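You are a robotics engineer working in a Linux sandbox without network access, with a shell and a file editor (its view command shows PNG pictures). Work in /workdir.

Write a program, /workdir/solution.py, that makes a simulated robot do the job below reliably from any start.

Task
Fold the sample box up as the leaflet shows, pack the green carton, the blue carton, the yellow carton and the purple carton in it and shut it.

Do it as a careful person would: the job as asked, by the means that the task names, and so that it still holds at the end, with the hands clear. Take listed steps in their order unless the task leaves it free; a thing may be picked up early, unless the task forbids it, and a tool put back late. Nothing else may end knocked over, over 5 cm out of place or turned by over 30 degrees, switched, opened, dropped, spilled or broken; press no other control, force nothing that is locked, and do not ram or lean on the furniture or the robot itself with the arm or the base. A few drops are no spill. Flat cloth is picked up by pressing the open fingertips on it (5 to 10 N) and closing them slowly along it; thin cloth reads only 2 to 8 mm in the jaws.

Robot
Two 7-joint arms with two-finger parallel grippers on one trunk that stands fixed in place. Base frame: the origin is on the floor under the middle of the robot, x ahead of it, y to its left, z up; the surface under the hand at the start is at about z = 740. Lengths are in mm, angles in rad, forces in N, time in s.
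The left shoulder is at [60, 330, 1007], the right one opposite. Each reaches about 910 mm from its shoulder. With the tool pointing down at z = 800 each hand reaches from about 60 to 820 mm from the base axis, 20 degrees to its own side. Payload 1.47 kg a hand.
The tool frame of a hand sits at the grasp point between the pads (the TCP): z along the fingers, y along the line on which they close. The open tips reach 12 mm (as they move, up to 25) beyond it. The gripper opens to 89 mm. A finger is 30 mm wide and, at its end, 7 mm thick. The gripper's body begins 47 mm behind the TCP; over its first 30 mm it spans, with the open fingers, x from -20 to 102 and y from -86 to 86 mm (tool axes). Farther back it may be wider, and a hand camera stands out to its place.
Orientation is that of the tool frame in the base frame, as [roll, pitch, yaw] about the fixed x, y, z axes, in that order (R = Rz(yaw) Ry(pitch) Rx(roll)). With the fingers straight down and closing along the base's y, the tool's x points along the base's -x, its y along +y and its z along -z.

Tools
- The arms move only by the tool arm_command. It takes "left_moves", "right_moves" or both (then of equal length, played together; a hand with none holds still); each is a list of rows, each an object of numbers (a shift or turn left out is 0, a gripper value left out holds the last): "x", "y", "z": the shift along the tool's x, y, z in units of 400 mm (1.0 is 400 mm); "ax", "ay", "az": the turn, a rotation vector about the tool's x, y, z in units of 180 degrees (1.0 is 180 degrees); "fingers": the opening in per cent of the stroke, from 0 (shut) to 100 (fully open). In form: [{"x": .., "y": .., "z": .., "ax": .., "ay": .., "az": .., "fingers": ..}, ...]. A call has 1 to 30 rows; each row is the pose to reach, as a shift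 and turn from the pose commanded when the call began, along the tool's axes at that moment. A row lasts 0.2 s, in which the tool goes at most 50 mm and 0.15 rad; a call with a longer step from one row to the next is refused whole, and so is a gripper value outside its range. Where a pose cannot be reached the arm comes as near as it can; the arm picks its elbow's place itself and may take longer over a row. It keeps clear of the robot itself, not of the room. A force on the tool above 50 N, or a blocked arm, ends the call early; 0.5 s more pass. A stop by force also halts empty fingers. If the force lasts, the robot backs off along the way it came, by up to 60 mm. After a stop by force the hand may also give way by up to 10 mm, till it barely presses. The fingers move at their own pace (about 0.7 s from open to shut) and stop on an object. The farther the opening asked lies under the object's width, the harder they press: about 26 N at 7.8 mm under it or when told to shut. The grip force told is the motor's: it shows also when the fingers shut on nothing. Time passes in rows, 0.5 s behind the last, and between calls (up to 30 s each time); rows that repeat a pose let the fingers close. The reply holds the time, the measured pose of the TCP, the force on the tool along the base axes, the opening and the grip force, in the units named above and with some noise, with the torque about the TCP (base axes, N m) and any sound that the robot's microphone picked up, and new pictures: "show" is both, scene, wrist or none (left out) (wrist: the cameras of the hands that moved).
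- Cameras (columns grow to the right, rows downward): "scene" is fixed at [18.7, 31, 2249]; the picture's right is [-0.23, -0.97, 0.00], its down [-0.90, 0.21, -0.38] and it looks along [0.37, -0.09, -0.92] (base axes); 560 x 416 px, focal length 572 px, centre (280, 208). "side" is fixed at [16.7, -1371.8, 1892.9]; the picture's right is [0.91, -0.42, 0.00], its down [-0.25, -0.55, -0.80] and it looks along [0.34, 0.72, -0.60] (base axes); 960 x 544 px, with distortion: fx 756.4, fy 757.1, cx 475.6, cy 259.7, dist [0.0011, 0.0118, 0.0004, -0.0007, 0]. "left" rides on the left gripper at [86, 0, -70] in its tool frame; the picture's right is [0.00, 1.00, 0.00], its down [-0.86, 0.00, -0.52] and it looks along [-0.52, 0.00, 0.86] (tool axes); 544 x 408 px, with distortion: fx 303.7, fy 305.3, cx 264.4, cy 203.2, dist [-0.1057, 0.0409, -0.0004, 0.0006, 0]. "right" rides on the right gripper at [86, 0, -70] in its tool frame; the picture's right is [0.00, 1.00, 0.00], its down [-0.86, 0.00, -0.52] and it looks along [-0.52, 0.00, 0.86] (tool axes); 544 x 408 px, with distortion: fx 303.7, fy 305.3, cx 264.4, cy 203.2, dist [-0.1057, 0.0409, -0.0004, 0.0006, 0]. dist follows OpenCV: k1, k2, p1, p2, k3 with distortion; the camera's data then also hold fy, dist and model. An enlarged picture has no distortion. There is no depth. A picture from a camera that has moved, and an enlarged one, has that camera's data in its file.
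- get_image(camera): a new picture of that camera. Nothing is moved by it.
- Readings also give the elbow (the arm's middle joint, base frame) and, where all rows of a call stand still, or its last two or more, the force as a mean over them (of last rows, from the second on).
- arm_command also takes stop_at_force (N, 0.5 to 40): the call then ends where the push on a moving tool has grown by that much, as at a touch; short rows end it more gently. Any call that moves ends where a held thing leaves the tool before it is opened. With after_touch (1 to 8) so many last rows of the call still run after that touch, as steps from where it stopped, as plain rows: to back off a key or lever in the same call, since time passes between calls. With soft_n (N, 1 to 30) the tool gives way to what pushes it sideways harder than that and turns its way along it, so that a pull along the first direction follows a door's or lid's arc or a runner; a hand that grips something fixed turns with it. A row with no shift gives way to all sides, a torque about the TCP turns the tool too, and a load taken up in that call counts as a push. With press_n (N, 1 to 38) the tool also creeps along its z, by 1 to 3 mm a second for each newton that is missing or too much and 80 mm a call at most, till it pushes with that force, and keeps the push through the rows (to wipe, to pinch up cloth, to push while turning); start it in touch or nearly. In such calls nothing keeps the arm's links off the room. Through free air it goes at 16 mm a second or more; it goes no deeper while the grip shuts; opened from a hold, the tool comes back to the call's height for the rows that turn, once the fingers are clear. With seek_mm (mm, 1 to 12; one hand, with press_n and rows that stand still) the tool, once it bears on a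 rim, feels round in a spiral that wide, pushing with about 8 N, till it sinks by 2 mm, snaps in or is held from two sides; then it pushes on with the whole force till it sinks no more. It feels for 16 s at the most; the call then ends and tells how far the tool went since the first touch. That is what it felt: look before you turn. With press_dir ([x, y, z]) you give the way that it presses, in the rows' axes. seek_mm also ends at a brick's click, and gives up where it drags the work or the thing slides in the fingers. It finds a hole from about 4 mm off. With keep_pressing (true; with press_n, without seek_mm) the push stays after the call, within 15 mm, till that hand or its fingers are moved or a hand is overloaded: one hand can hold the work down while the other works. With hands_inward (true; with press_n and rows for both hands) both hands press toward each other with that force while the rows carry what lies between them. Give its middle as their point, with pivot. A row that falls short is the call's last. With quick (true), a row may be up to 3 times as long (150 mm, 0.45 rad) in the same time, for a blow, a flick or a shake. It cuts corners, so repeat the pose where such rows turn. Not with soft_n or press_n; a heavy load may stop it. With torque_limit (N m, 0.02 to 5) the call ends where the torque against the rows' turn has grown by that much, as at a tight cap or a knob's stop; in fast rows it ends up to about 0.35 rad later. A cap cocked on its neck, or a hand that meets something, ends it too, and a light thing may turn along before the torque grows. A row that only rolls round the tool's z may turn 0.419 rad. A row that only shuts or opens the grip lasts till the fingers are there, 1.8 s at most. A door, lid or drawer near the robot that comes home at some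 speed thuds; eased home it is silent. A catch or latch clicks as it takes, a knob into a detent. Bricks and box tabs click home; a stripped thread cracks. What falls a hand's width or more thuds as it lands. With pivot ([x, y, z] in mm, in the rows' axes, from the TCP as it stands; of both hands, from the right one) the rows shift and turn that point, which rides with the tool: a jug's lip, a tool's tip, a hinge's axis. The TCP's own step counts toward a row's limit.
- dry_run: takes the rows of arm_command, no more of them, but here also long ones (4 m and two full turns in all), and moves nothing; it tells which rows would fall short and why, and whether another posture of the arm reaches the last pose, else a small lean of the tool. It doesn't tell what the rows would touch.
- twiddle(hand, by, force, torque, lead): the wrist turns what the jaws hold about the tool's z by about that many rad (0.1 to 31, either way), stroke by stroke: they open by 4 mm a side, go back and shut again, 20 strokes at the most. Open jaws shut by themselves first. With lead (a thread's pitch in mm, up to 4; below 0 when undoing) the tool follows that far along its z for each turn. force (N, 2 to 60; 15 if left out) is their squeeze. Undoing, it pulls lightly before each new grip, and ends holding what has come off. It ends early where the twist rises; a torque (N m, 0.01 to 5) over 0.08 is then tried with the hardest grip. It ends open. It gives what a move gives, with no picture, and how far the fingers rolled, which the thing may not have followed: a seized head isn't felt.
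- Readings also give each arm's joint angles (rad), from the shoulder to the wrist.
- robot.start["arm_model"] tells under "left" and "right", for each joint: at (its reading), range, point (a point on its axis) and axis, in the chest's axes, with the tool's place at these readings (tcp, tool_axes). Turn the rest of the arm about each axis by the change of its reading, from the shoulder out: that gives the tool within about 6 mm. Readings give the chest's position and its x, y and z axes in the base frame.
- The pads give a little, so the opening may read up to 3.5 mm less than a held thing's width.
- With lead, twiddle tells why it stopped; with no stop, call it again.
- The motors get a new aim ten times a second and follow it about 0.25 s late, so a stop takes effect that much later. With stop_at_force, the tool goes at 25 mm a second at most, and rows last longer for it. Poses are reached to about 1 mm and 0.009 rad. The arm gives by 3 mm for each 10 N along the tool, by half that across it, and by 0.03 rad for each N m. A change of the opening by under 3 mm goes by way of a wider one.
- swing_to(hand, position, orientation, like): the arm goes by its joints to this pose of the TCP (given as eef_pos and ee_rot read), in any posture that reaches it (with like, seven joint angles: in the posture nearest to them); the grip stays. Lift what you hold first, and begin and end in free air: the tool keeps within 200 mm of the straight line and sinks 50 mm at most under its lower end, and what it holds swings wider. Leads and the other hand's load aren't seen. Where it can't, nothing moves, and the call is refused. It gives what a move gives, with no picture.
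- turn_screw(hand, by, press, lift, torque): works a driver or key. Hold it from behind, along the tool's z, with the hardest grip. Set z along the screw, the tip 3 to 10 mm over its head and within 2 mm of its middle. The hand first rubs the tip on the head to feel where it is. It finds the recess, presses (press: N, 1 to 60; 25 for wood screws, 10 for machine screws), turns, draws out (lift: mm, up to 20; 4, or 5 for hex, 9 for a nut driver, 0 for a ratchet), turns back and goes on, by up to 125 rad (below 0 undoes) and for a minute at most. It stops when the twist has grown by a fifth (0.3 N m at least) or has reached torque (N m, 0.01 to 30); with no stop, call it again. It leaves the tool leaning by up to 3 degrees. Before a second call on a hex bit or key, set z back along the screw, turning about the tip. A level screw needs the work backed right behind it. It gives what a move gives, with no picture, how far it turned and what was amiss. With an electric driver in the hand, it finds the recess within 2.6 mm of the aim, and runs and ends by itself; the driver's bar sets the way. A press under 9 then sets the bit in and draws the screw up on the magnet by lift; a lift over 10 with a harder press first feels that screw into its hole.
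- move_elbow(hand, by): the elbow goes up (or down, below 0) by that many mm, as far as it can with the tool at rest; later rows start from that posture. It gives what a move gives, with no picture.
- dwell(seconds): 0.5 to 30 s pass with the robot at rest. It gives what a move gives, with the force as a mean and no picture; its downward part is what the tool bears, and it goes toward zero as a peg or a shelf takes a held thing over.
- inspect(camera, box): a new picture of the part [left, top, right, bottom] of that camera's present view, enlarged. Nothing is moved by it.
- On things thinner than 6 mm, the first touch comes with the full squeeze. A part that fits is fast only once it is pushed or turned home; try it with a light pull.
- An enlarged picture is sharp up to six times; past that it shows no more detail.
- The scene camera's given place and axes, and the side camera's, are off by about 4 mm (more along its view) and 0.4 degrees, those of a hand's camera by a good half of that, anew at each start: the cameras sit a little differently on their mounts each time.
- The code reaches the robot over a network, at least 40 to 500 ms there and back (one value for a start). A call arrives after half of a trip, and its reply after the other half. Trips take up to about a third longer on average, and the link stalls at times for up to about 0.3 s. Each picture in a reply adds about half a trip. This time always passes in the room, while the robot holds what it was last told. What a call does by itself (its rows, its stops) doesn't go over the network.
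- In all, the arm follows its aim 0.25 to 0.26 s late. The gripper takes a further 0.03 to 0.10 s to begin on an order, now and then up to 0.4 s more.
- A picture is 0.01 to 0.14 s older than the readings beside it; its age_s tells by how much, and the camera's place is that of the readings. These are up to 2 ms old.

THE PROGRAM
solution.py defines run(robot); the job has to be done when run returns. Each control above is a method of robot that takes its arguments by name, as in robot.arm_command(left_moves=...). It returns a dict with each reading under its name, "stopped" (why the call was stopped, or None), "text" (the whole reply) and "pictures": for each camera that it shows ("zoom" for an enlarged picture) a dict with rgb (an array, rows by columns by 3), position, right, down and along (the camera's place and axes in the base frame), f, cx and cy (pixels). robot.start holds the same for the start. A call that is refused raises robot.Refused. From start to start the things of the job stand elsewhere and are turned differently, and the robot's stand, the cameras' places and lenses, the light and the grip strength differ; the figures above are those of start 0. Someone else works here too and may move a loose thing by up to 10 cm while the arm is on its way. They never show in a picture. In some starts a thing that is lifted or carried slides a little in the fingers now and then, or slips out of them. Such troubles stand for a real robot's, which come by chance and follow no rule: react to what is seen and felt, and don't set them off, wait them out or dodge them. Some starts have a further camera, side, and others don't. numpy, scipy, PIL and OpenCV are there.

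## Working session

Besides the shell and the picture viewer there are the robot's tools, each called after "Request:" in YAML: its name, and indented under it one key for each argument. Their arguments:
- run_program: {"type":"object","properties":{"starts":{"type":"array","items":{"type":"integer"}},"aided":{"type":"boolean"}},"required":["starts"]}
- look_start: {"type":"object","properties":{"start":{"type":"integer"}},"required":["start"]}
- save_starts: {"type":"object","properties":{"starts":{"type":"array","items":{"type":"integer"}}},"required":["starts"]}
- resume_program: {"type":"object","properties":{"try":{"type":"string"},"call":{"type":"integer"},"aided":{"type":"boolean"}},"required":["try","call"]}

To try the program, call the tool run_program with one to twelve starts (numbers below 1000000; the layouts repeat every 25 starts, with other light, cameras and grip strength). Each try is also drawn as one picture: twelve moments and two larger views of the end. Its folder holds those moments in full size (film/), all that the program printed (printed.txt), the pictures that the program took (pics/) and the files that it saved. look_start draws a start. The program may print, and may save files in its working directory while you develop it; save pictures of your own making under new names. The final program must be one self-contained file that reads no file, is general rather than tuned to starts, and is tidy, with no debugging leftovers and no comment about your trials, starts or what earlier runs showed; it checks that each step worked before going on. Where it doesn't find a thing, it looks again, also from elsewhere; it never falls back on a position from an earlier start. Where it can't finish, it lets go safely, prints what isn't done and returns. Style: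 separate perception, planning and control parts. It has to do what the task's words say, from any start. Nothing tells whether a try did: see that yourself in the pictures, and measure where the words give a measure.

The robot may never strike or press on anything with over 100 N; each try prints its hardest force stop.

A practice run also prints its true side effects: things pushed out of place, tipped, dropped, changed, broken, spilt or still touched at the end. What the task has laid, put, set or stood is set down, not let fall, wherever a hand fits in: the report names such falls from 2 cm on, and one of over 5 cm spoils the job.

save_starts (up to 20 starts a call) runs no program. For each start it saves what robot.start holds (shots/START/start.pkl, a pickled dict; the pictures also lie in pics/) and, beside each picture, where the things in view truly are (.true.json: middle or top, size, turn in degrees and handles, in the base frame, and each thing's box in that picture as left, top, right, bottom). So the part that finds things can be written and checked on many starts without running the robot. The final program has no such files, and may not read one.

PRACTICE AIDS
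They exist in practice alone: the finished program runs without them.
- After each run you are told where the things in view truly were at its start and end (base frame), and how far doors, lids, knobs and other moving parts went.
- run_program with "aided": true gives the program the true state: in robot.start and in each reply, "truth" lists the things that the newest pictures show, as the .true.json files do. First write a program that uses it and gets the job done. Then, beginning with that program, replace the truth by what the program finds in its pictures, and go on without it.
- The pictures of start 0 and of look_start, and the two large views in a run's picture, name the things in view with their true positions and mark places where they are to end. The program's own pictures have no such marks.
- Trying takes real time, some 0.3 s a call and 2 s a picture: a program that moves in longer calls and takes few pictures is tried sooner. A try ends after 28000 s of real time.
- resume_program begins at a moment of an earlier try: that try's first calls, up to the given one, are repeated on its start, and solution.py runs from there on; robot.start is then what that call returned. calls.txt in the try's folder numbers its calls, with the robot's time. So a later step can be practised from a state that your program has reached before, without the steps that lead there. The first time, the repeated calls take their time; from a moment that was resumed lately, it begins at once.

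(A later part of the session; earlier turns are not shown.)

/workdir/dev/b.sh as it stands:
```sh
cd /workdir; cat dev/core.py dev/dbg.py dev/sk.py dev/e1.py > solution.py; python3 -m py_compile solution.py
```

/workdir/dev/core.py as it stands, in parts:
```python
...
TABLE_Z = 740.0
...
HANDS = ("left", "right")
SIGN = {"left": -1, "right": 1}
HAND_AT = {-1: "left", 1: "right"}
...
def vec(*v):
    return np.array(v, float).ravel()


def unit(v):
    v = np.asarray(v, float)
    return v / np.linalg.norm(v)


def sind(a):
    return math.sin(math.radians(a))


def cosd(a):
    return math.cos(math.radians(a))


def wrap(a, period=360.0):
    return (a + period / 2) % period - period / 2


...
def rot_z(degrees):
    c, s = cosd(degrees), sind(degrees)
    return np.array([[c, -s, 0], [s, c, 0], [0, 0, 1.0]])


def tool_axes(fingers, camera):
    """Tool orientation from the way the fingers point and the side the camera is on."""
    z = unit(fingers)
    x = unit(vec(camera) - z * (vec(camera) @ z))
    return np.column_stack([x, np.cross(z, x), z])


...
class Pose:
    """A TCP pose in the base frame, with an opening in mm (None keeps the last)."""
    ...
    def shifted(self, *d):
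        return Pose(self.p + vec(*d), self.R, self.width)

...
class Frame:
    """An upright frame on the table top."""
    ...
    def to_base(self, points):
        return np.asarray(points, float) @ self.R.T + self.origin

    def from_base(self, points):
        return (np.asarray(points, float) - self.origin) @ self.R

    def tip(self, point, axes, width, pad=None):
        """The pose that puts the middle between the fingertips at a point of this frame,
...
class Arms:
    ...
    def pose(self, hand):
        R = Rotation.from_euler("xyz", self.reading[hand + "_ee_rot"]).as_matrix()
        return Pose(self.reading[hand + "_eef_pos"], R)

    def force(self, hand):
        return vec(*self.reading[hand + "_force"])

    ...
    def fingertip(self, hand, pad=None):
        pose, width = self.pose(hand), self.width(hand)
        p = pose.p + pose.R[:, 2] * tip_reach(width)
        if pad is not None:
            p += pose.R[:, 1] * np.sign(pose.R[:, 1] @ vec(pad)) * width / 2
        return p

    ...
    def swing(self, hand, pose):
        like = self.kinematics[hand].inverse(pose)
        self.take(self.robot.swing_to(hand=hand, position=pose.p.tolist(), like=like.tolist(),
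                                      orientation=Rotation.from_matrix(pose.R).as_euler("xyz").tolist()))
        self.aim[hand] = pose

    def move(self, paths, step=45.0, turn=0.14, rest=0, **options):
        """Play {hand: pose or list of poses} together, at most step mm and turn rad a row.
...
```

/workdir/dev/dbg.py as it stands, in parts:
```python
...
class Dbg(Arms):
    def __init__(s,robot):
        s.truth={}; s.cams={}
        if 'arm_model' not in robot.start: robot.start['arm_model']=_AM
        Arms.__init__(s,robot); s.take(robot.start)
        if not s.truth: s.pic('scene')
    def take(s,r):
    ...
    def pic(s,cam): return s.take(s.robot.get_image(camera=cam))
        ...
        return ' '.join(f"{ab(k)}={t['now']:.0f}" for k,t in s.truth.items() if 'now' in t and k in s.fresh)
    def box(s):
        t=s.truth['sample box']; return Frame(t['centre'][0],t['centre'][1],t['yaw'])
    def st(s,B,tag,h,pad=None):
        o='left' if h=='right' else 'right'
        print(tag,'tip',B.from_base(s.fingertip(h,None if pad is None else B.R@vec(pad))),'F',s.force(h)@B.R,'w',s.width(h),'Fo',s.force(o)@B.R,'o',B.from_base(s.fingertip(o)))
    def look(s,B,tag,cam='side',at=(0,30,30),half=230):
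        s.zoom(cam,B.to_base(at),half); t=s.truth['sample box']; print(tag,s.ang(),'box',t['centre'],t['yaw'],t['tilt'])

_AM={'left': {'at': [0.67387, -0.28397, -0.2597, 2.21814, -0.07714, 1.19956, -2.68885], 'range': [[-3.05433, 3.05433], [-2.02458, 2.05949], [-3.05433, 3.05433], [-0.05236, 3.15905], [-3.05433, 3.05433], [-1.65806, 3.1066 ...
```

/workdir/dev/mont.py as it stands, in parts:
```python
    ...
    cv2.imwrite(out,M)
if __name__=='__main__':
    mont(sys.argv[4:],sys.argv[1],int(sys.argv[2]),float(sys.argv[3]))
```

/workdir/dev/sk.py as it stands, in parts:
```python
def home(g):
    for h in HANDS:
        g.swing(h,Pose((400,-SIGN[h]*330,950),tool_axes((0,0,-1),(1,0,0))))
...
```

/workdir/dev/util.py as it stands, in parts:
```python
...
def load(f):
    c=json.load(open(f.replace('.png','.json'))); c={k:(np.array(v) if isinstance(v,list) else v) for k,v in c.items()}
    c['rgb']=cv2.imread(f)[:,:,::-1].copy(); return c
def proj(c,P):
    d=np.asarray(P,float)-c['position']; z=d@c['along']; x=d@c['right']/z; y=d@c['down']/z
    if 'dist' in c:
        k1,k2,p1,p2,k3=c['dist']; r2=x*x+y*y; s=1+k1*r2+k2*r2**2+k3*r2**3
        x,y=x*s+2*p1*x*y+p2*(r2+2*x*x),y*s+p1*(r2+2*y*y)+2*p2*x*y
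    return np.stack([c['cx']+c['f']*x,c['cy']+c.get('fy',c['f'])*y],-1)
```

Request:
resume_program:
  try: "012_start11"
  call: 51
  aided: true

```text
start 11: the program ran to its end; ended at 160 s after 23 calls; force stops 0; side effects: sb box is still touched; picture: runs/016_start11/film.png
truly, at the start (base frame, mm): sample box middle [469.0, 33.0, 741.0], turned -87.0 degrees; green carton middle [609.0, 268.0, 750.0], turned 91.0 degrees; sample box inside top [471.0, 33.0, 743.0], turned -87.0 degrees; blue carton middle [501.0, 304.0, 750.0], turned -3.0 degrees; yellow carton middle [682.0, -224.0, 750.0], turned -24.0 degrees; purple carton middle [582.0, -298.0, 750.0], turned -108.0 degrees; sample box left side middle [463.0, 157.0, 741.0], turned to 0.0 degrees (shut 90.0, open 0.0); sample box left front ear middle [387.0, 153.0, 741.0], turned to 0.0 degrees (shut 90.0, open 0.0); sample box left back ear middle [539.0, 160.0, 741.0], turned to 0.0 degrees (shut 90.0, open 0.0); sample box front wall middle [392.0, 29.0, 741.0], turned to -0.0 degrees (shut 90.0, open 0.0); sample box wall top middle [372.0, 28.0, 741.0], turned to -0.0 degrees (shut 90.0, open 0.0); red plug middle [390.0, -506.0, 746.0], turned 177.0 degrees; sample box inner wall middle [351.0, 27.0, 741.0], turned to 0.0 degrees (shut 90.0, open 0.0); blue plug middle [501.0, -494.0, 746.0], turned 177.0 degrees; yellow plug middle [538.0, -506.0, 746.0], turned 177.0 degrees; black plug middle [464.0, -482.0, 746.0], turned 177.0 degrees
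truly, at the end (base frame, mm): sample box middle [480.0, 30.0, 741.0], turned -85.0 degrees; green carton middle [609.0, 268.0, 750.0], turned 91.0 degrees; sample box inside top [482.0, 31.0, 743.0], turned -85.0 degrees; yellow carton middle [682.0, -224.0, 750.0], turned -24.0 degrees; purple carton middle [582.0, -298.0, 750.0], turned -108.0 degrees; sample box left back ear middle [529.0, 131.0, 766.0], turned to 87.2 degrees (shut 90.0, open 0.0); sample box left side middle [471.0, 144.0, 757.0], turned to 64.4 degrees (shut 90.0, open 0.0); sample box back wall middle [557.0, 37.0, 741.0], turned to 0.2 degrees (shut 90.0, open 0.0); sample box left front ear middle [416.0, 120.0, 766.0], turned to 85.7 degrees (shut 90.0, open 0.0); sample box inner wall middle [363.0, 21.0, 742.0], turned to -0.0 degrees (shut 90.0, open 0.0); sample box wall top middle [383.0, 23.0, 742.0], turned to -0.2 degrees (shut 90.0, open 0.0); sample box front wall middle [404.0, 24.0, 742.0], turned to 0.4 degrees (shut 90.0, open 0.0); sample box right front ear middle [431.0, -64.0, 763.0], turned to 87.0 degrees (shut 90.0, open 0.0); sample box lid middle [628.0, 42.0, 742.0], turned to -0.2 degrees (shut 90.0, open 0.0); sample box right back ear middle [545.0, -56.0, 763.0], turned to 85.4 degrees (shut 90.0, open 0.0); sample box left lid wing middle [621.0, 157.0, 742.0], turned to 0.0 degrees (shut 90.0, open 0.0)
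truly, parts that move: sample box left side turns from 90 (shut) to 0 (open) degrees: 0 at the start, 0 to 64.4 on the way, 64.4 at the end; sample box left front ear turns from 90 (shut) to 0 (open) degrees: 0 at the start, 0 to 85.8 on the way, 85.7 at the end; sample box left back ear turns from 90 (shut) to 0 (open) degrees: 0 at the start, 0 to 87.2 on the way, 87.2 at the end; sample box front wall turns from 90 (shut) to 0 (open) degrees: -0 at the start, -0 to 3.8 on the way, 0.4 at the end; sample box wall top turns from 90 (shut) to 0 (open) degrees: -0 at the start, -0.4 to 3.4 on the way, -0.2 at the end; sample box inner wall turns from 90 (shut) to 0 (open) degrees: 0 at the start, -0.2 to 2.9 on the way, -0 at the end; sample box right front ear turns from 90 (shut) to 0 (open) degrees: 162.6 at the start, 87 to 162.6 on the way, 87 at the end; sample box right side turns from 90 (shut) to 0 (open) degrees: 92.8 at the start, 76.5 to 92.8 on the way, 76.5 at the end
   ! taken
held rfe=87 lbe=87 ls=64 bw=0 lfe=86 rbe=85 fw=0 wt=-0 iw=-0 lid=-0 llw=0 box [478.0, 31.0, 741.0] -86.0 0
edge tip [  31.6 -135.3    0.8] F [  2.9 -14.    4.4] w 47.6 Fo [-3.4  2.6 27.6] o [-34.8  18.3   3.1]
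lift tip [  31.2 -113.9   35.5] F [-0.6  0.7  0.4] w 45.1 Fo [-2.4  5.5 26.9] o [-34.8  19.1   3.1]
  rfe=87 rs=76 lbe=87 ls=64 bw=0 lfe=86 rbe=85 fw=0 wt=-0 iw=-0 lid=-0 box [480.0, 31.0, 741.0] -86.0 0
 rest rfe=87 rs=76 lbe=87 ls=64 bw=0 lfe=86 rbe=85 fw=0 wt=-0 iw=-0 lid=-0 box [480.0, 31.0, 741.0] -86.0 0
edge2 tip [  31.2 -133.9    0.7] F [ 1.5 -8.9  2.6] w 46.8 Fo [-2.7  6.2 26.4] o [-34.7  19.    3.1]
a15 tip [  31.4 -132.7   10.1] F [-0.3 -9.4  0.1] w 46.8 Fo [-2.2  4.4 26.1] o [-34.6  19.2   3.1]
a30 tip [  30.8 -118.2   31.3] F [ 0.2 -0.1 -1.2] w 44.7 Fo [-2.1  5.3 28.5] o [-34.6  19.3   3.1]
  rfe=87 rs=76 lbe=87 ls=64 bw=0 lfe=86 rbe=85 fw=0 wt=-0 iw=-0 lid=-0 box [481.0, 31.0, 741.0] -85.0 0
a45 tip [  30.5 -108.    44.6] F [ 0.5  0.5 -1.1] w 44.7 Fo [-2.7  4.7 27.2] o [-34.5  19.2   3.1]
a60 tip [ 30.6 -93.9  55.6] F [-0.1 -0.1 -0.1] w 44.7 Fo [-2.   4.7 26.6] o [-34.5  19.2   3.1]
  rfe=87 rs=76 lbe=87 ls=64 bw=0 lfe=86 rbe=85 fw=0 wt=-0 iw=-0 lid=-0 box [481.0, 31.0, 741.0] -85.0 0
a75 tip [ 30.8 -76.9  59.6] F [-0.3  0.7  0.1] w 44.7 Fo [-2.4  5.1 26.5] o [-34.5  19.1   3.1]
a88 tip [ 30.6 -61.6  56. ] F [ 0.8  0.2 -0.2] w 44.7 Fo [-1.7  4.5 27.5] o [-34.4  19.1   3.1]
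  rfe=87 rs=76 lbe=87 ls=64 bw=0 lfe=86 rbe=85 fw=0 wt=-0 iw=-0 lid=-0 box [481.0, 31.0, 741.0] -85.0 0
 rest rfe=87 lbe=87 ls=64 bw=0 lfe=86 rbe=85 fw=0 wt=-0 iw=-0 lid=-0 llw=0 box [480.0, 30.0, 741.0] -85.0 0
```

```bash
cd /workdir
cat > dev/e1.py <<'EOF'

def blend(A,B,k):
    return Frame(A.x+k*(B.x-A.x),A.y+k*(B.y-A.y),A.yaw+k*wrap(B.yaw-A.yaw))
def drag(g,B,C,pts,N=8):
    """pts: hand->(x,y) box"""
    cam=B.R.T@rot_z(-wrap(C.yaw-B.yaw)/2)@vec(1,0,0)
    A=tool_axes((0,0,-1),cam)
    T=lambda F,h,z:F.tip((*pts[h],z),A,0)
    g.move({h:[T(B,h,90),T(B,h,12)] for h in pts},rest=1)
    for h in pts: g.aim[h]=g.pose(h)
    z=3.7-0.33*N
    g.move({h:T(B,h,z) for h in pts},step=3,rest=2)
    for h in pts: print(h,'press',B.from_base(g.fingertip(h)),g.force(h)@B.R)
    for k in (1,2,3):
        g.move({h:[T(blend(B,C,(k-1+j/4)/3),h,z) for j in (1,2,3,4)] for h in pts},step=10)
        F=blend(B,C,k/3)
        for h in pts: print(h,k,F.from_base(g.fingertip(h)),g.force(h)@F.R)
    g.move({h:T(C,h,90) for h in pts},step=20)
    g.pic('scene'); t=g.truth['sample box']; print('want',C.x,C.y,C.yaw,'got',t['centre'],t['yaw'])
def run(robot):
    g=Dbg(robot); home(g); B=g.box()
    print(B.x,B.y,B.yaw)
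    c=B.to_base((0,47,0))
    def at(c,yaw):
        o=vec(c[0],c[1],0)-rot_z(yaw)@vec(0,47,0); return Frame(o[0],o[1],yaw)
    drag(g,B,at((c[0]-30,0),-135),{'left':(0,-118),'right':(0,215)})
    B=g.box()
    drag(g,B,Frame(450,0,-90),{'left':(-128,0),'right':(128,0)})
EOF
sh dev/b.sh
```

```text
(no output)
```

Request:
run_program:
  starts: [0]
  aided: true

```text
start 0: the program ran to its end; ended at 34 s after 16 calls; force stops 0; side effects: none; picture: runs/017_start0/film.png
truly, at the start (base frame, mm): sample box middle [542.0, 40.0, 742.0], turned 166.0 degrees; green carton middle [721.0, 269.0, 750.0], turned -174.0 degrees; sample box inside top [541.0, 38.0, 743.0], turned 166.0 degrees; blue carton middle [690.0, 185.0, 750.0], turned -108.0 degrees; yellow carton middle [402.0, -325.0, 750.0], turned 160.0 degrees; purple carton middle [534.0, -446.0, 750.0], turned 95.0 degrees; sample box lid flap middle [490.0, -169.0, 742.0], turned to -0.0 degrees (shut 90.0, open 0.0); sample box right lid wing middle [394.0, -78.0, 742.0], turned to 0.0 degrees (shut 90.0, open 0.0); sample box lid middle [506.0, -104.0, 742.0], turned to 0.0 degrees (shut 90.0, open 0.0); sample box back wall middle [523.0, -35.0, 742.0], turned to -0.0 degrees (shut 90.0, open 0.0); sample box right back ear middle [403.0, -4.0, 742.0], turned to 0.0 degrees (shut 90.0, open 0.0); sample box left lid wing middle [616.0, -134.0, 742.0], turned to 0.0 degrees (shut 90.0, open 0.0); sample box left back ear middle [643.0, -64.0, 742.0], turned to 0.0 degrees (shut 90.0, open 0.0); sample box right side middle [421.0, 70.0, 742.0], turned to -0.0 degrees (shut 90.0, open 0.0); sample box left side middle [662.0, 10.0, 742.0], turned to -0.0 degrees (shut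 90.0, open 0.0); sample box front wall middle [560.0, 114.0, 742.0], turned to -0.0 degrees (shut 90.0, open 0.0)
truly, at the end (base frame, mm): sample box middle [491.0, 7.0, 742.0], turned -122.0 degrees; green carton middle [721.0, 269.0, 750.0], turned -174.0 degrees; sample box inside top [493.0, 6.0, 743.0], turned -122.0 degrees; blue carton middle [690.0, 185.0, 750.0], turned -108.0 degrees; yellow carton middle [402.0, -325.0, 750.0], turned 160.0 degrees; purple carton middle [534.0, -446.0, 750.0], turned 95.0 degrees; sample box right back ear middle [490.0, -138.0, 742.0], turned to 0.3 degrees (shut 90.0, open 0.0); sample box right side middle [426.0, -98.0, 742.0], turned to -0.0 degrees (shut 90.0, open 0.0); sample box left front ear middle [491.0, 153.0, 742.0], turned to 0.1 degrees (shut 90.0, open 0.0); sample box wall top middle [408.0, 59.0, 742.0], turned to -0.1 degrees (shut 90.0, open 0.0); sample box inner wall middle [391.0, 69.0, 742.0], turned to 0.2 degrees (shut 90.0, open 0.0); sample box front wall middle [426.0, 48.0, 742.0], turned to -0.1 degrees (shut 90.0, open 0.0); sample box left side middle [557.0, 112.0, 742.0], turned to 0.1 degrees (shut 90.0, open 0.0); sample box right lid wing middle [558.0, -170.0, 742.0], turned to 0.3 degrees (shut 90.0, open 0.0); sample box right front ear middle [360.0, -57.0, 742.0], turned to 0.3 degrees (shut 90.0, open 0.0); sample box back wall middle [556.0, -34.0, 742.0], turned to 0.0 degrees (shut 90.0, open 0.0)
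truly, parts that move: sample box lid flap turns from 90 (shut) to 0 (open) degrees: -0 at the start, -0 to 0.3 on the way, 0.3 at the end; sample box right lid wing turns from 90 (shut) to 0 (open) degrees: 0 at the start, 0 to 0.3 on the way, 0.3 at the end; sample box lid turns from 90 (shut) to 0 (open) degrees: 0 at the start, 0 to 0 on the way, 0 at the end; sample box back wall turns from 90 (shut) to 0 (open) degrees: -0 at the start, -0 to -0 on the way, 0 at the end; sample box right back ear turns from 90 (shut) to 0 (open) degrees: 0 at the start, 0 to 0.3 on the way, 0.3 at the end; sample box left lid wing turns from 90 (shut) to 0 (open) degrees: 0 at the start, 0 to 0.2 on the way, 0.2 at the end; sample box left back ear turns from 90 (shut) to 0 (open) degrees: 0 at the start, 0 to 0.2 on the way, 0.2 at the end; sample box right side turns from 90 (shut) to 0 (open) degrees: -0 at the start, -0.1 to 0.1 on the way, -0 at the end
542.0 40.0 166.0
left press [   0.5 -118.5    3. ] [-0.5 -1.   2.2]
right press [ -0.5 215.1   3.1] [0.4 0.1 3.5]
left 1 [   0.3 -118.6    2.9] [-2.   0.3  4.4]
right 1 [  0.1 215.4   3. ] [1.2 1.  6. ]
left 2 [   0.3 -119.     3. ] [-2.6 -1.7  6.1]
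right 2 [  0.1 215.9   2.9] [1.2 1.1 2.5]
left 3 [   0.1 -118.7    3. ] [-2.8  0.4  6.1]
right 3 [ -0.6 215.8   2.9] [ 2.2 -0.9  4.5]
   ! taken
want 467.3956521910479 33.23401871576773 -135.0 got [495.0, 39.0, 742.0] -160.0
left press [-127.5    0.2    3.1] [-1.  -0.4  2.2]
right press [126.4   1.    2.9] [0.9 0.2 4. ]
left 1 [-127.8    0.1    3.1] [-0.1  2.   2.4]
right 1 [126.8   1.1   3. ] [-1.8 -2.1  4.7]
left 2 [-128.4   -0.5    3. ] [0.3 1.1 2.5]
right 2 [128.    1.5   2.6] [-1.8 -3.3  8. ]
left 3 [-127.9    0.5    3.2] [-0.4  1.3  2.3]
right 3 [130.    0.4   2.8] [-0.5 -2.8  6.4]
   ! taken
want 450.0 0.0 -90.0 got [491.0, 7.0, 742.0] -122.0
```

```bash
cd /workdir
cat dev/util.py; cat > dev/orth.py <<'EOF'
import sys,cv2,numpy as np
sys.path.insert(0,'/workdir/dev')
from util import *
def ortho(png,x0,x1,y0,y1,res,z=740):
    c=load(png)
    xs=np.arange(x1,x0,-res); ys=np.arange(y1,y0,-res)
    X,Y=np.meshgrid(xs,ys,indexing='ij')
    uv=proj(c,np.c_[X.ravel(),Y.ravel(),np.full(X.size,z)]).reshape(*X.shape,2).astype(np.float32)
    im=cv2.remap(np.ascontiguousarray(c['rgb'][:,:,::-1]),uv[...,0],uv[...,1],cv2.INTER_CUBIC)
    for x in range(int(x0//100*100),int(x1),100):
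        r=int((x1-x)/res); cv2.line(im,(0,r),(12,r),(0,0,255),1); cv2.putText(im,str(x),(14,r+4),0,0.4,(0,0,255))
    for y in range(int(y0//100*100),int(y1),200):
        r=int((y1-y)/res); cv2.line(im,(r,0),(r,12),(0,0,255),1); cv2.putText(im,str(y),(r-10,24),0,0.4,(0,0,255))
    return im
if __name__=='__main__':
    ims=[ortho(p,-100,1100,-700,700,2.0) for p in sys.argv[2:]]
    while len(ims)%2: ims.append(ims[0]*0)
    cv2.imwrite(sys.argv[1],np.vstack([np.hstack(ims[i:i+2]) for i in range(0,len(ims),2)]))
EOF
python3 dev/orth.py /tmp/m.png shots/0/pics/000_scene.png shots/0/pics/000_side.png shots/11/pics/000_scene.png shots/11/pics/000_side.png
```

```text
import json,cv2,numpy as np,glob
def load(f):
    c=json.load(open(f.replace('.png','.json'))); c={k:(np.array(v) if isinstance(v,list) else v) for k,v in c.items()}
    c['rgb']=cv2.imread(f)[:,:,::-1].copy(); return c
def proj(c,P):
    d=np.asarray(P,float)-c['position']; z=d@c['along']; x=d@c['right']/z; y=d@c['down']/z
    if 'dist' in c:
        k1,k2,p1,p2,k3=c['dist']; r2=x*x+y*y; s=1+k1*r2+k2*r2**2+k3*r2**3
        x,y=x*s+2*p1*x*y+p2*(r2+2*x*x),y*s+p1*(r2+2*y*y)+2*p2*x*y
    return np.stack([c['cx']+c['f']*x,c['cy']+c.get('fy',c['f'])*y],-1)
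```

View /tmp/m.png

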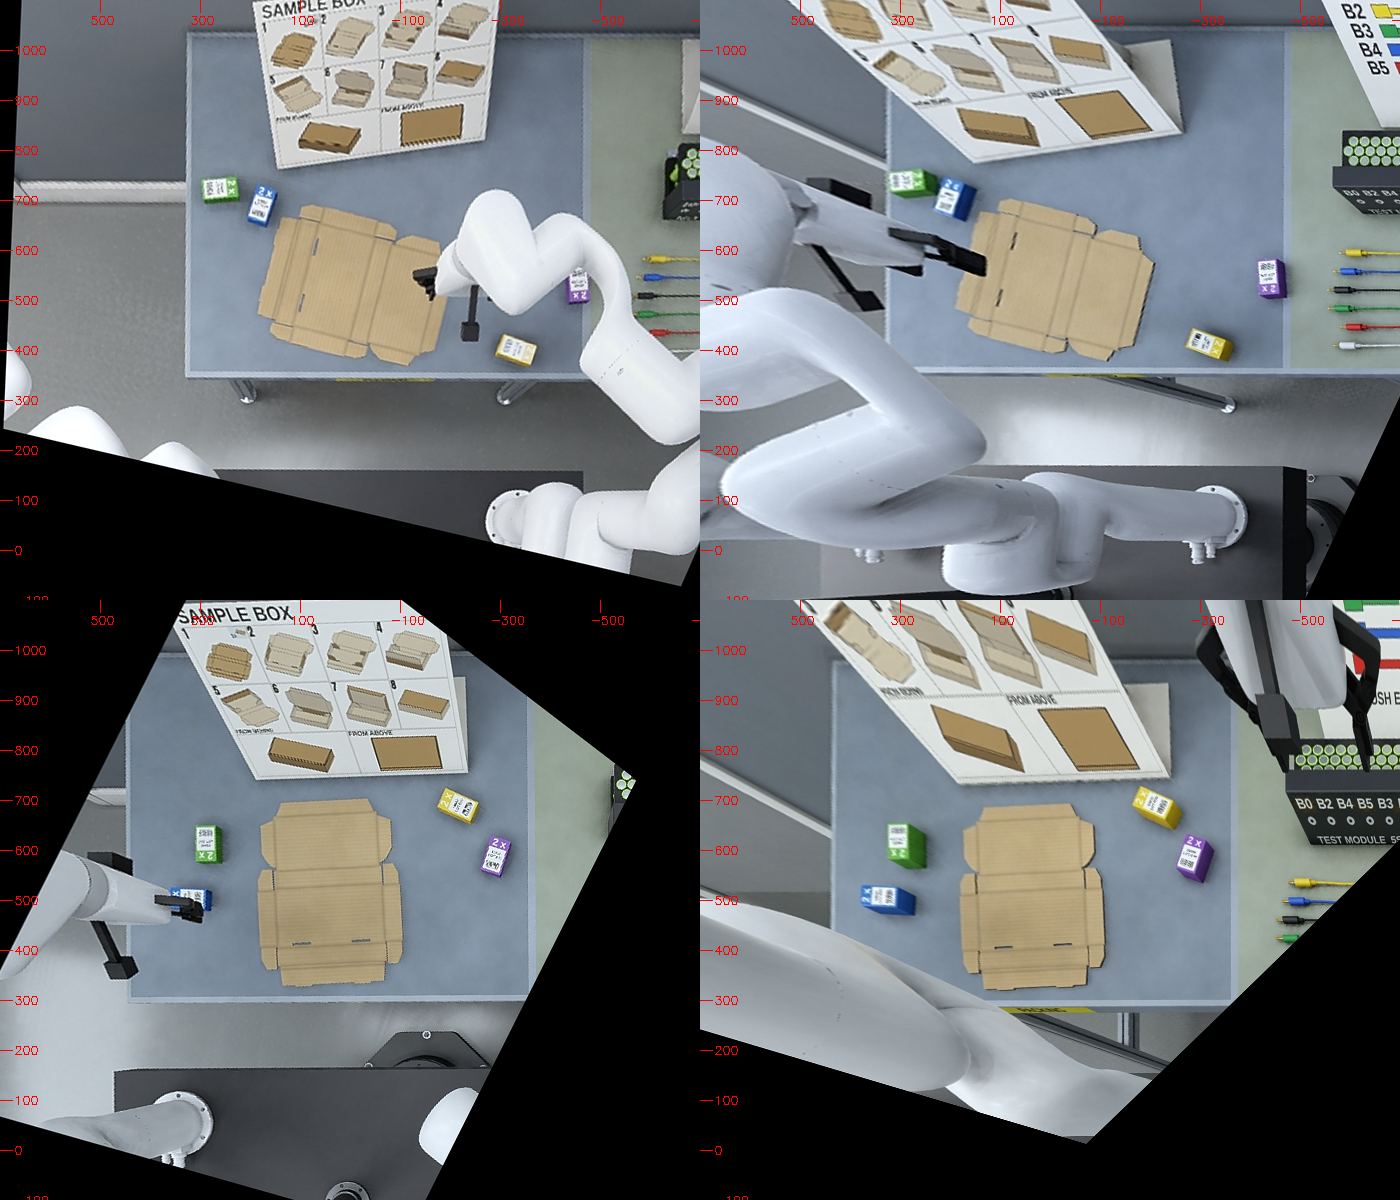

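```bash
cd /workdir; sed -n '/^def run/,$p' runs/012_start11/solution.py; cut -c1-200 runs/012_start11/printed.txt; sed -n '/^def run/,$p' runs/011_start11/solution.py; cut -c1-200 runs/011_start11/printed.txt
```

```text
def run(robot):
    g=Dbg(robot); B=g.box()
    hold(g,B,-1,(-35,0)); g.look(B,'held'); B=g.box()
    side(g,B,1,final=136); g.take(robot.dwell(seconds=6)); g.look(B,'over'); side_off(g,B,1)
    up(g,'left',120); g.move({'left':g.aim['left'].shifted(0,120,0)})
    hold(g,B,1,(35,0)); g.look(B,'held'); B=g.box()
    side(g,B,-1,final=136); g.take(robot.dwell(seconds=6)); side_off(g,B,-1); g.look(B,'rest')
    ear(g,B,-1,1); ear(g,B,-1,-1)
    up(g,'right',120); g.move({'right':g.aim['right'].shifted(0,-120,0)})
    hold(g,B,-1,(-35,20)); g.look(B,'held'); B=g.box()
    ear(g,B,1,1); ear(g,B,1,-1); g.look(B,'ears')
hold tip [-34.8   3.4   3.2] F [-6.4 -6.4 22.9] w 0.0 Fo [ 0.7 -0.3  0.1]
   ! taken
held lfe=0 ls=0 lbe=0 bw=0 fw=0 wt=0 iw=-0 lid=-0 llw=0 rs=0 box [470.0, 32.0, 741.0] -87.0 0
edge tip [140.8  -0.1   0.7] F [14.3 -1.5  4.2] w 48.0 Fo [-5.3 -5.3 22.3]
lift tip [119.4  -0.2  32.7] F [ 9.2 -1.9  9.9] w 46.8 Fo [-5.5 -4.2 22.2]
over tip [88.9 -1.3 23.3] F [ 4.  -0.6  1. ] w 46.0 Fo [-4.8 -3.9 21.4]
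over lfe=0 ls=0 lbe=0 rfe=-0 bw=0 fw=0 wt=-0 iw=-0 rs=131 rbe=0 box [471.0, 32.0, 741.0] -87.0 0
hold tip [33.3  0.   3.3] F [ 3.7 -5.9 18.7] w 0.2 Fo [-0.5  0.4  0.5]
held lfe=0 ls=0 lbe=0 rfe=-0 bw=0 fw=0 wt=-0 iw=-0 rs=76 rbe=0 box [472.0, 33.0, 741.0] -87.0 0
edge tip [-140.2    1.9    1. ] F [-14.2  -0.5   5.8] w 47.9 Fo [ 6.5 -3.9 18.8]
lift tip [-121.5    1.7   30.8] F [-10.2  -2.4   9.8] w 46.8 Fo [ 6.6 -3.8 17.8]
over tip [-88.5   1.4  24.1] F [-2.9  0.3  2.8] w 45.3 Fo [ 5.  -2.7 18.3]
rest lfe=0 ls=75 lbe=0 rfe=-0 bw=0 fw=0 wt=-0 iw=-0 rs=76 rbe=0 box [474.0, 32.0, 741.0] -87.0 0
ear tip [-77.   28.4   9.9] F [ 0.4  1.3 -0.8] w 49.9 Fo [ 4.9 -1.5 17.6]
pinch tip [-91.1  28.6   9.9] F [-0.3  1.1  0. ] w 17.2 Fo [ 3.5 -0.4 17.6]
  ear in lfe=0 ls=88 lbe=161 rfe=-0 bw=0 fw=0 wt=-0 iw=-0 rs=76 rbe=0 box [474.0, 33.0, 741.0] -87.0 0
ear tip [-77.6 -25.6   9.7] F [-0.4 -1.   0.4] w 50.5 Fo [ 3.6 -1.  17.6]
   ! stopped in row 4 (left hand): the held thing left the tool; the commanded pose is now the measured one
pinch tip [-91.4 -26.2   9.5] F [-1.3  0.3 -0.9] w 16.3 Fo [ 1.4 -0.2  3.4]
  ear in lfe=162 ls=89 lbe=88 rfe=-0 bw=0 fw=0 wt=-0 iw=-0 rs=76 rbe=0 box [474.0, 33.0, 741.0] -87.0 0
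hold tip [-34.1  21.6   3.2] F [-5.3 -5.5 21.2] w 0.0 Fo [0.1 0.4 0.5]
held lfe=85 ls=65 lbe=88 rfe=-0 bw=0 fw=0 wt=-0 iw=-0 lid=-0 rs=76 box [476.0, 32.0, 741.0] -87.0 0
ear tip [75.8 28.6 19.5] F [-1.4  0.7  0.6] w 50.3 Fo [-3.7 -4.7 21. ]
pinch tip [89.7 29.2 19.6] F [1.9 0.2 0. ] w 17.7 Fo [-2.6 -4.6 19.7]
  ear in lfe=85 ls=65 lbe=88 rfe=-0 bw=0 fw=0 wt=-0 rs=94 rbe=160 rlw=0 box [478.0, 31.0, 741.0] -87.0 0
ear tip [ 77.1 -24.9  19.6] F [1.2 1.2 0.7] w 49.6 Fo [-2.6 -2.7 18.8]
pinch tip [ 90.9 -24.7  18.8] F [ 3.   1.2 -0.2] w 17.5 Fo [-2.5 -3.1 19.3]
  ear in lfe=85 ls=65 lbe=88 rfe=161 bw=0 fw=0 wt=-0 lid=-0 rs=93 rbe=86 box [478.0, 31.0, 741.0] -87.0 0
ears lfe=85 ls=65 lbe=88 rfe=88 bw=0 fw=0 wt=-0 lid=-0 rs=70 rbe=86 box [478.0, 31.0, 741.0] -87.0 0
def run(robot):
    g=Dbg(robot); B=g.box()
    hold(g,B,-1,(-35,0)); side(g,B,1,final=90)
    s=1;h='right'; A=lean((s,0,0),6,(0,1,0)); w=45
    T=lambda x,z:B.tip((s*x,0,z),A,w,(s,0,0))
    arc=lambda a:T(106.5+27*cosd(a)+1.5*sind(a),1.5+27*sind(a)-1.5*cosd(a))
    def M():
        p=B.from_base(g.fingertip(h,B.R@vec(1,0,0))); F=g.force(h)@B.R
        return round(F[0]*(p[2]-1.5)-F[2]*(p[0]-106.5))
    cur=90
    def go(a,n=5):
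        nonlocal cur
        g.move({h:[arc(x) for x in np.linspace(cur,a,int(abs(a-cur)/12)+2)[1:]]},step=8,rest=n); cur=a
    def see(tag):
        g.zoom('side',B.to_base((110,0,20)),120); print(tag,cur,'M',M(),g.truth['right side']['now'],'t',g.reading['time_s'])
    see('in'); go(25); see('rest')
    go(120); see('in'); go(40); see('rest')
    go(120); g.take(robot.dwell(seconds=20)); see('in 20s'); go(45); see('rest')
    go(150); see('in'); go(55); see('rest')
    go(175); see('in'); go(65); see('rest')
    g.take(robot.dwell(seconds=15)); see('rest 15 s')
hold tip [-34.9   2.5   3.1] F [-5.9 -6.2 23.3] w 0.0 Fo [ 0.3 -0.6  0.3]
edge tip [141.5  -0.1   0.9] F [14.4 -0.1  3.9] w 48.0 Fo [-6.1 -5.8 22.8]
lift tip [119.6   0.3  32.5] F [10.1 -2.1  9.4] w 47.0 Fo [-6.5 -4.9 22.1]
over tip [109.5  -2.   28.7] F [ 2.2 -1.3 -1. ] w 46.1 Fo [-6.1 -4.2 20.8]
   ! taken
in 90 M 64 87.0 t 30.0
rest 25 M 20 44.6 t 33.2
in 120 M 120 115.7 t 36.8
rest 40 M 9 60.9 t 40.0
in 20s 120 M 75 116.7 t 63.8
rest 45 M 12 68.9 t 67.0
in 150 M 219 138.6 t 70.6
rest 55 M 7 76.6 t 74.0
in 175 M 497 154.7 t 78.0
rest 65 M 17 85.4 t 81.8
rest 15 s 65 M -10 85.4 t 97.6
```

```bash
cd /workdir
python3 - <<'EOF'
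s=open('/workdir/dev/dbg.py').read()
old=s[s.index("    def box(s):"):s.index("    def st(")]
new='''    def box(s):
        t=s.truth['sample box']; c=vec(*t['centre'][:2]); y0=t['yaw']
        P=[((0,0),c)]
        for k,p in (('left side',(-106.5,0)),('right side',(106.5,0)),('front wall',(0,-59)),('back wall',(0,59))):
            if k in s.fresh: P.append((p,vec(*s.truth[k]['pivot'][:2])))
        f=lambda v:np.r_[np.concatenate([rot_z(v[2])[:2,:2]@vec(p)+v[:2]-q for p,q in P]),v[2]-y0]
        return Frame(*least_squares(f,[c[0],c[1],y0]).x)
'''
s=s.replace(old,new)
s=s.replace("s.truth={}; s.cams={}","s.truth={}; s.cams={}; s.fresh=set()")
open('/workdir/dev/dbg.py','w').write(s)
EOF
cat > dev/sk.py <<'EOF'

def home(g):
    for h in HANDS:
        g.swing(h,Pose((400,-SIGN[h]*330,950),tool_axes((0,0,-1),(1,0,0))))
def lean(d,deg,cam):
    """fingers down, the wrist leaning toward d"""
    return tool_axes(-unit(d)*sind(deg)-vec(0,0,cosd(deg)),cam)
def sync(g,*hands):
    for h in hands: g.aim[h]=g.pose(h)
def up(g,h,z=100):
    p=g.aim[h]; g.move({h:p.shifted(0,0,TABLE_Z+z-p.p[2])},rest=1); sync(g,h)
def hold(g,B,s,at,deg=22,cam=(0,1,0),N=24):
    h=HAND_AT[s]; A=lean((s,0,0),deg,cam)
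    g.move({h:[B.tip((at[0],at[1],90),A,0),B.tip((at[0],at[1],12),A,0)]},rest=1); sync(g,h)
    g.move({h:B.tip((at[0],at[1],3),A,0)},step=5)
    g.move({h:B.tip((at[0]+s*0.1*N,at[1]-0.2*N,3),A,0)},step=1,rest=4,press_n=N,press_dir=(-g.aim[h].R[2]).tolist(),keep_pressing=True)
    g.st(B,'hold',h)
def blend(A,B,k):
    c=(1-k)*A.to_base((0,47,0))+k*B.to_base((0,47,0)); return centred(c,A.yaw+k*wrap(B.yaw-A.yaw))
def centred(c,yaw):
    o=vec(c[0],c[1],0)-rot_z(yaw)@vec(0,47,0); return Frame(o[0],o[1],yaw)
def carry(g,B,C,grips):
    """grips: hand->(edge point, outward direction)"""
    ahead=blend(B,C,0.5).R.T@vec(1,0,0)
    def T(F,h,d,z):
        p,out=vec(*grips[h][0],0),vec(*grips[h][1],0); cam=np.cross(out,(0,0,1)); cam*=np.sign(cam@ahead)
        return F.tip(p+out*d+vec(0,0,z),lean(out,4,cam),60,out)
    g.move({h:[T(B,h,12,90),T(B,h,12,8)] for h in grips},rest=1); sync(g,*grips)
    g.move({h:[T(B,h,12,0),T(B,h,-6,0)] for h in grips},step=4,rest=1)
    for h in grips: g.st(B,'squeeze',h,(*grips[h][1],0))
    g.move({h:[T(blend(B,C,k),h,-6,2) for k in np.linspace(0,1,13)]+[T(C,h,-6,0.5)] for h in grips},step=20)
    for h in grips: g.st(C,'there',h,(*grips[h][1],0))
    g.move({h:[T(C,h,1,0.5),T(C,h,10,1),T(C,h,10,90)] for h in grips},step=25)
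    g.pic('scene'); t=g.truth['sample box']; print('want',C.x,C.y,C.yaw,'got',t['centre'],t['yaw'])
def side(g,B,s,final=176):
    h=HAND_AT[s]; A=lean((s,0,0),6,(0,1,0)); w=45
    T=lambda x,z:B.tip((s*x,0,z),A,w,(s,0,0))
    g.move({h:[T(150,80),T(150,8)]},rest=1); sync(g,h)
    g.move({h:[T(150,-0.3),T(130,-0.3)]},step=4,rest=1)
    g.st(B,'edge',h,(s,0,0))
    g.move({h:[T(130-35*(1-cosd(a)),35*sind(a)-3*sind(a)**2) for a in range(4,57,4)]},step=4)
    g.st(B,'lift',h,(s,0,0))
    g.move({h:[T(135,27),T(148,22),T(148,3),T(138,3)]+[T(106.5+29*cosd(a)+1.5*sind(a),1.5+29*sind(a)-1.5*cosd(a)) for a in np.linspace(22,final,16)]},step=8)
    g.take(g.robot.dwell(seconds=6))
    g.st(B,'over',h,(s,0,0)); g.look(B,' ',at=(s*100,0,20),half=120)
    g.move({h:[T(84,22),T(100,31),T(120,32),T(125,60)]},step=12)
def ear(g,B,s,e,gap=11):
    h=HAND_AT[s]; A=lean((s,0,0),0,(0,1,0)); z=9
    T=lambda x,y,z=z,w=32:B.tip((s*x,e*y,z),A,w,(-s,0,0))
    g.move({h:[T(134,102,60),T(134,102)]},step=25)
    g.move({h:[T(120,102),T(105,98),T(92,88),T(82,76),T(77,66),T(77,26)]},step=8)
    g.st(B,'ear',h,(-s,0,0))
    while g.move({h:[T(109-w,26,z,w) for w in np.linspace(32,gap,5)[1:]]},rest=2): sync(g,h)
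    g.st(B,'pinch',h,(-s,0,0))
    g.look(B,'  ear in',at=(s*100,e*40,20),half=120)
    g.move({h:[T(109-w,26,z,w) for w in np.linspace(gap,32,5)[1:]]+[T(77,26,60)]},step=15)
def front(g,B,X=45):
    h='right'
    def T(y,z,deg,w=44): return B.tip((X,y,z),lean((0,-1,0),deg,(1,0,0)),w,(0,1,0))
    g.move({h:[T(-165,90,35),T(-165,-18,35)]},rest=1); sync(g,h)
    arc=lambda a,r,deg:T(-59-r*cosd(a),1.5+r*sind(a),deg)
    for path in ([T(-140,-20,35),T(-136,-10,35),T(-134,0,35)],[T(-131,12,35),T(-125,24,35),T(-116,36,32)],[T(-104,47,25),T(-90,56,15),T(-72,62,5)],
                 [T(-56,64,0),T(-44,59,0),T(-35,50,0)],[T(-30,39,0),T(-31,31,0,38)],[T(-34,24,0,30),T(-38,18,0,24)],[T(-44,14,0,17),T(-50,13,0,10)],[T(-55,13,0,0)]):
        g.move({h:path},step=6,rest=1)
        g.st(B,'roll',h,(0,1,0)); g.look(B,'  ',at=(0,-60,25),half=160)
    g.move({h:[T(-45,13,0,22),T(-45,70,0,22)]},step=15)
    g.look(B,'  done',at=(0,-50,20),half=160)
EOF
cat > dev/e1.py <<'EOF'

def run(robot):
    g=Dbg(robot); home(g); g.pic('scene'); B=g.box()
    c=(347+147,-20)
    carry(g,B,centred(c,-135),{'left':((0,-133.7),(0,-1)),'right':((0,229.2),(0,1))})
    B=g.box()
    carry(g,B,centred(c,-90),{'left':((-141.6,30),(-1,0)),'right':((141.6,30),(1,0))})
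    B=g.box()
    hold(g,B,-1,(-35,0)); g.look(B,'held'); B=g.box()
    side(g,B,1)
    up(g,'left',120); g.move({'left':g.aim['left'].shifted(0,120,0)})
    hold(g,B,1,(35,0)); g.look(B,'held'); B=g.box()
    side(g,B,-1); g.look(B,'rest'); B=g.box()
    ear(g,B,-1,1); ear(g,B,-1,-1)
    up(g,'right',120); g.move({'right':g.aim['right'].shifted(0,-120,0)})
    hold(g,B,-1,(-35,20)); g.look(B,'held'); B=g.box()
    ear(g,B,1,1); ear(g,B,1,-1); g.look(B,'ears'); B=g.box()
    front(g,B)
EOF
sh dev/b.sh
```

```text
(no output)
```

Request:
run_program:
  starts: [0]
  aided: true

```text
start 0: the program ran to its end; ended at 169 s after 84 calls; force stops 0; side effects: sb box is still touched; picture: runs/018_start0/film.png
truly, at the start (base frame, mm): sample box middle [542.0, 40.0, 742.0], turned 166.0 degrees; green carton middle [721.0, 269.0, 750.0], turned -174.0 degrees; sample box inside top [541.0, 38.0, 743.0], turned 166.0 degrees; blue carton middle [690.0, 185.0, 750.0], turned -108.0 degrees; yellow carton middle [402.0, -325.0, 750.0], turned 160.0 degrees; purple carton middle [534.0, -446.0, 750.0], turned 95.0 degrees; sample box lid flap middle [490.0, -169.0, 742.0], turned to -0.0 degrees (shut 90.0, open 0.0); sample box right lid wing middle [394.0, -78.0, 742.0], turned to 0.0 degrees (shut 90.0, open 0.0); sample box lid middle [506.0, -104.0, 742.0], turned to 0.0 degrees (shut 90.0, open 0.0); sample box back wall middle [523.0, -35.0, 742.0], turned to -0.0 degrees (shut 90.0, open 0.0); sample box right back ear middle [403.0, -4.0, 742.0], turned to 0.0 degrees (shut 90.0, open 0.0); sample box left lid wing middle [616.0, -134.0, 742.0], turned to 0.0 degrees (shut 90.0, open 0.0); sample box left back ear middle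 [643.0, -64.0, 742.0], turned to 0.0 degrees (shut 90.0, open 0.0); sample box right side middle [421.0, 70.0, 742.0], turned to -0.0 degrees (shut 90.0, open 0.0); sample box left side middle [662.0, 10.0, 742.0], turned to -0.0 degrees (shut 90.0, open 0.0); sample box front wall middle [560.0, 114.0, 742.0], turned to -0.0 degrees (shut 90.0, open 0.0)
truly, at the end (base frame, mm): sample box middle [444.0, -21.0, 741.0], turned -90.0 degrees; green carton middle [721.0, 269.0, 750.0], turned -174.0 degrees; sample box inside top [446.0, -21.0, 743.0], turned -90.0 degrees; blue carton middle [690.0, 185.0, 750.0], turned -108.0 degrees; yellow carton middle [402.0, -325.0, 750.0], turned 160.0 degrees; purple carton middle [534.0, -446.0, 750.0], turned 95.0 degrees; sample box left side middle [445.0, 85.0, 759.0], turned to 93.1 degrees (shut 90.0, open 0.0); sample box back wall middle [521.0, -21.0, 741.0], turned to 0.2 degrees (shut 90.0, open 0.0); sample box left back ear middle [520.0, 91.0, 759.0], turned to -19.9 degrees (shut 90.0, open 0.0); sample box front wall middle [368.0, -20.0, 742.0], turned to 0.0 degrees (shut 90.0, open 0.0); sample box left front ear middle [370.0, 93.0, 759.0], turned to -21.7 degrees (shut 90.0, open 0.0); sample box wall top middle [347.0, -20.0, 742.0], turned to -0.0 degrees (shut 90.0, open 0.0); sample box lid middle [593.0, -22.0, 742.0], turned to -0.0 degrees (shut 90.0, open 0.0); sample box left lid wing middle [596.0, 93.0, 742.0], turned to 0.0 degrees (shut 90.0, open 0.0); sample box inner wall middle [326.0, -20.0, 742.0], turned to -0.0 degrees (shut 90.0, open 0.0); sample box right side middle [444.0, -126.0, 759.0], turned to 93.7 degrees (shut 90.0, open 0.0)
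truly, parts that move: sample box lid flap turns from 90 (shut) to 0 (open) degrees: -0 at the start, -0 to -0 on the way, -0 at the end; sample box right lid wing turns from 90 (shut) to 0 (open) degrees: 0 at the start, 0 to 0.1 on the way, 0.1 at the end; sample box lid turns from 90 (shut) to 0 (open) degrees: 0 at the start, -0.1 to 0.7 on the way, -0 at the end; sample box back wall turns from 90 (shut) to 0 (open) degrees: -0 at the start, -0 to 0.3 on the way, 0.2 at the end; sample box right back ear turns from 90 (shut) to 0 (open) degrees: 0 at the start, -75.7 to 0.4 on the way, -17.8 at the end; sample box left lid wing turns from 90 (shut) to 0 (open) degrees: 0 at the start, 0 to 0 on the way, 0 at the end; sample box left back ear turns from 90 (shut) to 0 (open) degrees: 0 at the start, -75.7 to 0.3 on the way, -19.9 at the end; sample box right side turns from 90 (shut) to 0 (open) degrees: -0 at the start, -0 to 159.4 on the way, 93.7 at the end
ear in rlw=0 bw=0 rbe=-18 lbe=-20 rs=94 ls=93 fw=0 rfe=-42 wt=-0 lfe=-22 box [444.0, -21.0, 741.0] -90.0 0
ear tip [ 76.9 -26.4   8.7] F [-0.   0.5  0.4] w 31.7 Fo [-1.5 -0.6 24.9] o [-35.7  22.9   3.1]
pinch tip [ 97.8 -26.    9.1] F [-0.4  0.4 -0.1] w 11.0 Fo [-2.2 -0.4 24.3] o [-35.6  22.9   3.1]
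  ear in lid=-0 bw=0 rbe=-18 lbe=-20 rs=94 ls=93 fw=0 rfe=-16 wt=-0 lfe=-22 box [444.0, -21.0, 741.0] -90.0 0
ears lid=-0 bw=0 rbe=-18 lbe=-20 rs=94 ls=93 fw=0 rfe=-16 wt=-0 lfe=-22 box [444.0, -21.0, 741.0] -90.0 0
   ! right hand out of reach, approached as far as the arm can: row 13 (row 13: the arm would meet the robot's body; short by 31.0 mm and 0.0 rad)
   ! right hand out of reach, approached as far as the arm can: row 1 (row 1: the arm would meet the robot's body; short by 5.0 mm and 0.0 rad)
roll tip [  45.3 -164.8   85.4] F [-0.4 -0.1 -0.4] w 43.9 Fo [-2.   0.2 24.7] o [-35.5  22.9   3.1]
   lid=-0 bw=0 llw=0 lbe=-20 rs=94 ls=93 fw=0 iw=-0 wt=-0 lfe=-22 box [444.0, -21.0, 741.0] -90.0 0
roll tip [  46.  -147.2  120.5] F [-0.5  0.2  0.9] w 43.9 Fo [-1.5 -1.1 25.2] o [-35.4  22.9   3.1]
   lid=-0 bw=0 llw=0 lbe=-20 rs=94 ls=93 fw=0 iw=-0 wt=-0 lfe=-22 box [444.0, -21.0, 741.0] -90.0 0
roll tip [  46.  -102.5  147. ] F [-0.1  0.2  0. ] w 43.9 Fo [-1.4  0.2 24.5] o [-35.4  22.9   3.1]
   lid=-0 bw=0 llw=0 lbe=-20 rs=94 ls=93 fw=0 iw=-0 wt=-0 lfe=-22 box [444.0, -21.0, 741.0] -90.0 0
roll tip [ 45.9 -65.8 135.1] F [1.4 0.4 0.4] w 43.9 Fo [-1.1 -0.4 24.5] o [-35.4  23.    3.1]
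   lid=-0 bw=0 llw=0 lbe=-20 rs=94 ls=93 fw=0 iw=-0 wt=-0 lfe=-22 box [444.0, -21.0, 741.0] -90.0 0
roll tip [ 46.1 -62.  115.1] F [-0.3 -0.1  0.6] w 37.5 Fo [-1.  -0.7 24.3] o [-35.4  23.    3.1]
   lid=-0 bw=0 llw=0 lbe=-20 ls=93 fw=0 rfe=-16 iw=-0 wt=-0 lfe=-22 box [444.0, -21.0, 741.0] -90.0 0
roll tip [ 44.9 -69.8 102.2] F [-0.1  0.1 -0.4] w 23.4 Fo [-0.2 -1.6 24.3] o [-35.4  23.    3.1]
   lid=-0 bw=0 llw=0 lbe=-20 ls=93 fw=0 rfe=-16 iw=-0 wt=-0 lfe=-22 box [444.0, -21.0, 741.0] -90.0 0
roll tip [ 45.4 -81.2  97.5] F [-0.   0.5 -0.6] w 9.2 Fo [-1.8 -1.2 24.1] o [-35.4  23.    3.1]
   lid=-0 bw=0 lbe=-20 rs=94 ls=93 fw=0 rfe=-16 iw=-0 wt=-0 lfe=-22 box [444.0, -21.0, 741.0] -90.0 0
roll tip [ 45.8 -85.9  97.1] F [-0.2  0.2  0. ] w 0.0 Fo [-0.7 -1.5 24.8] o [-35.4  23.    3.1]
   lid=-0 bw=0 lbe=-20 rs=94 ls=93 fw=0 rfe=-16 iw=-0 wt=-0 lfe=-22 box [444.0, -21.0, 741.0] -90.0 0
  done lid=-0 bw=0 llw=0 lbe=-20 rs=94 ls=93 fw=0 iw=-0 wt=-0 lfe=-22 box [444.0, -21.0, 741.0] -90.0 0
```

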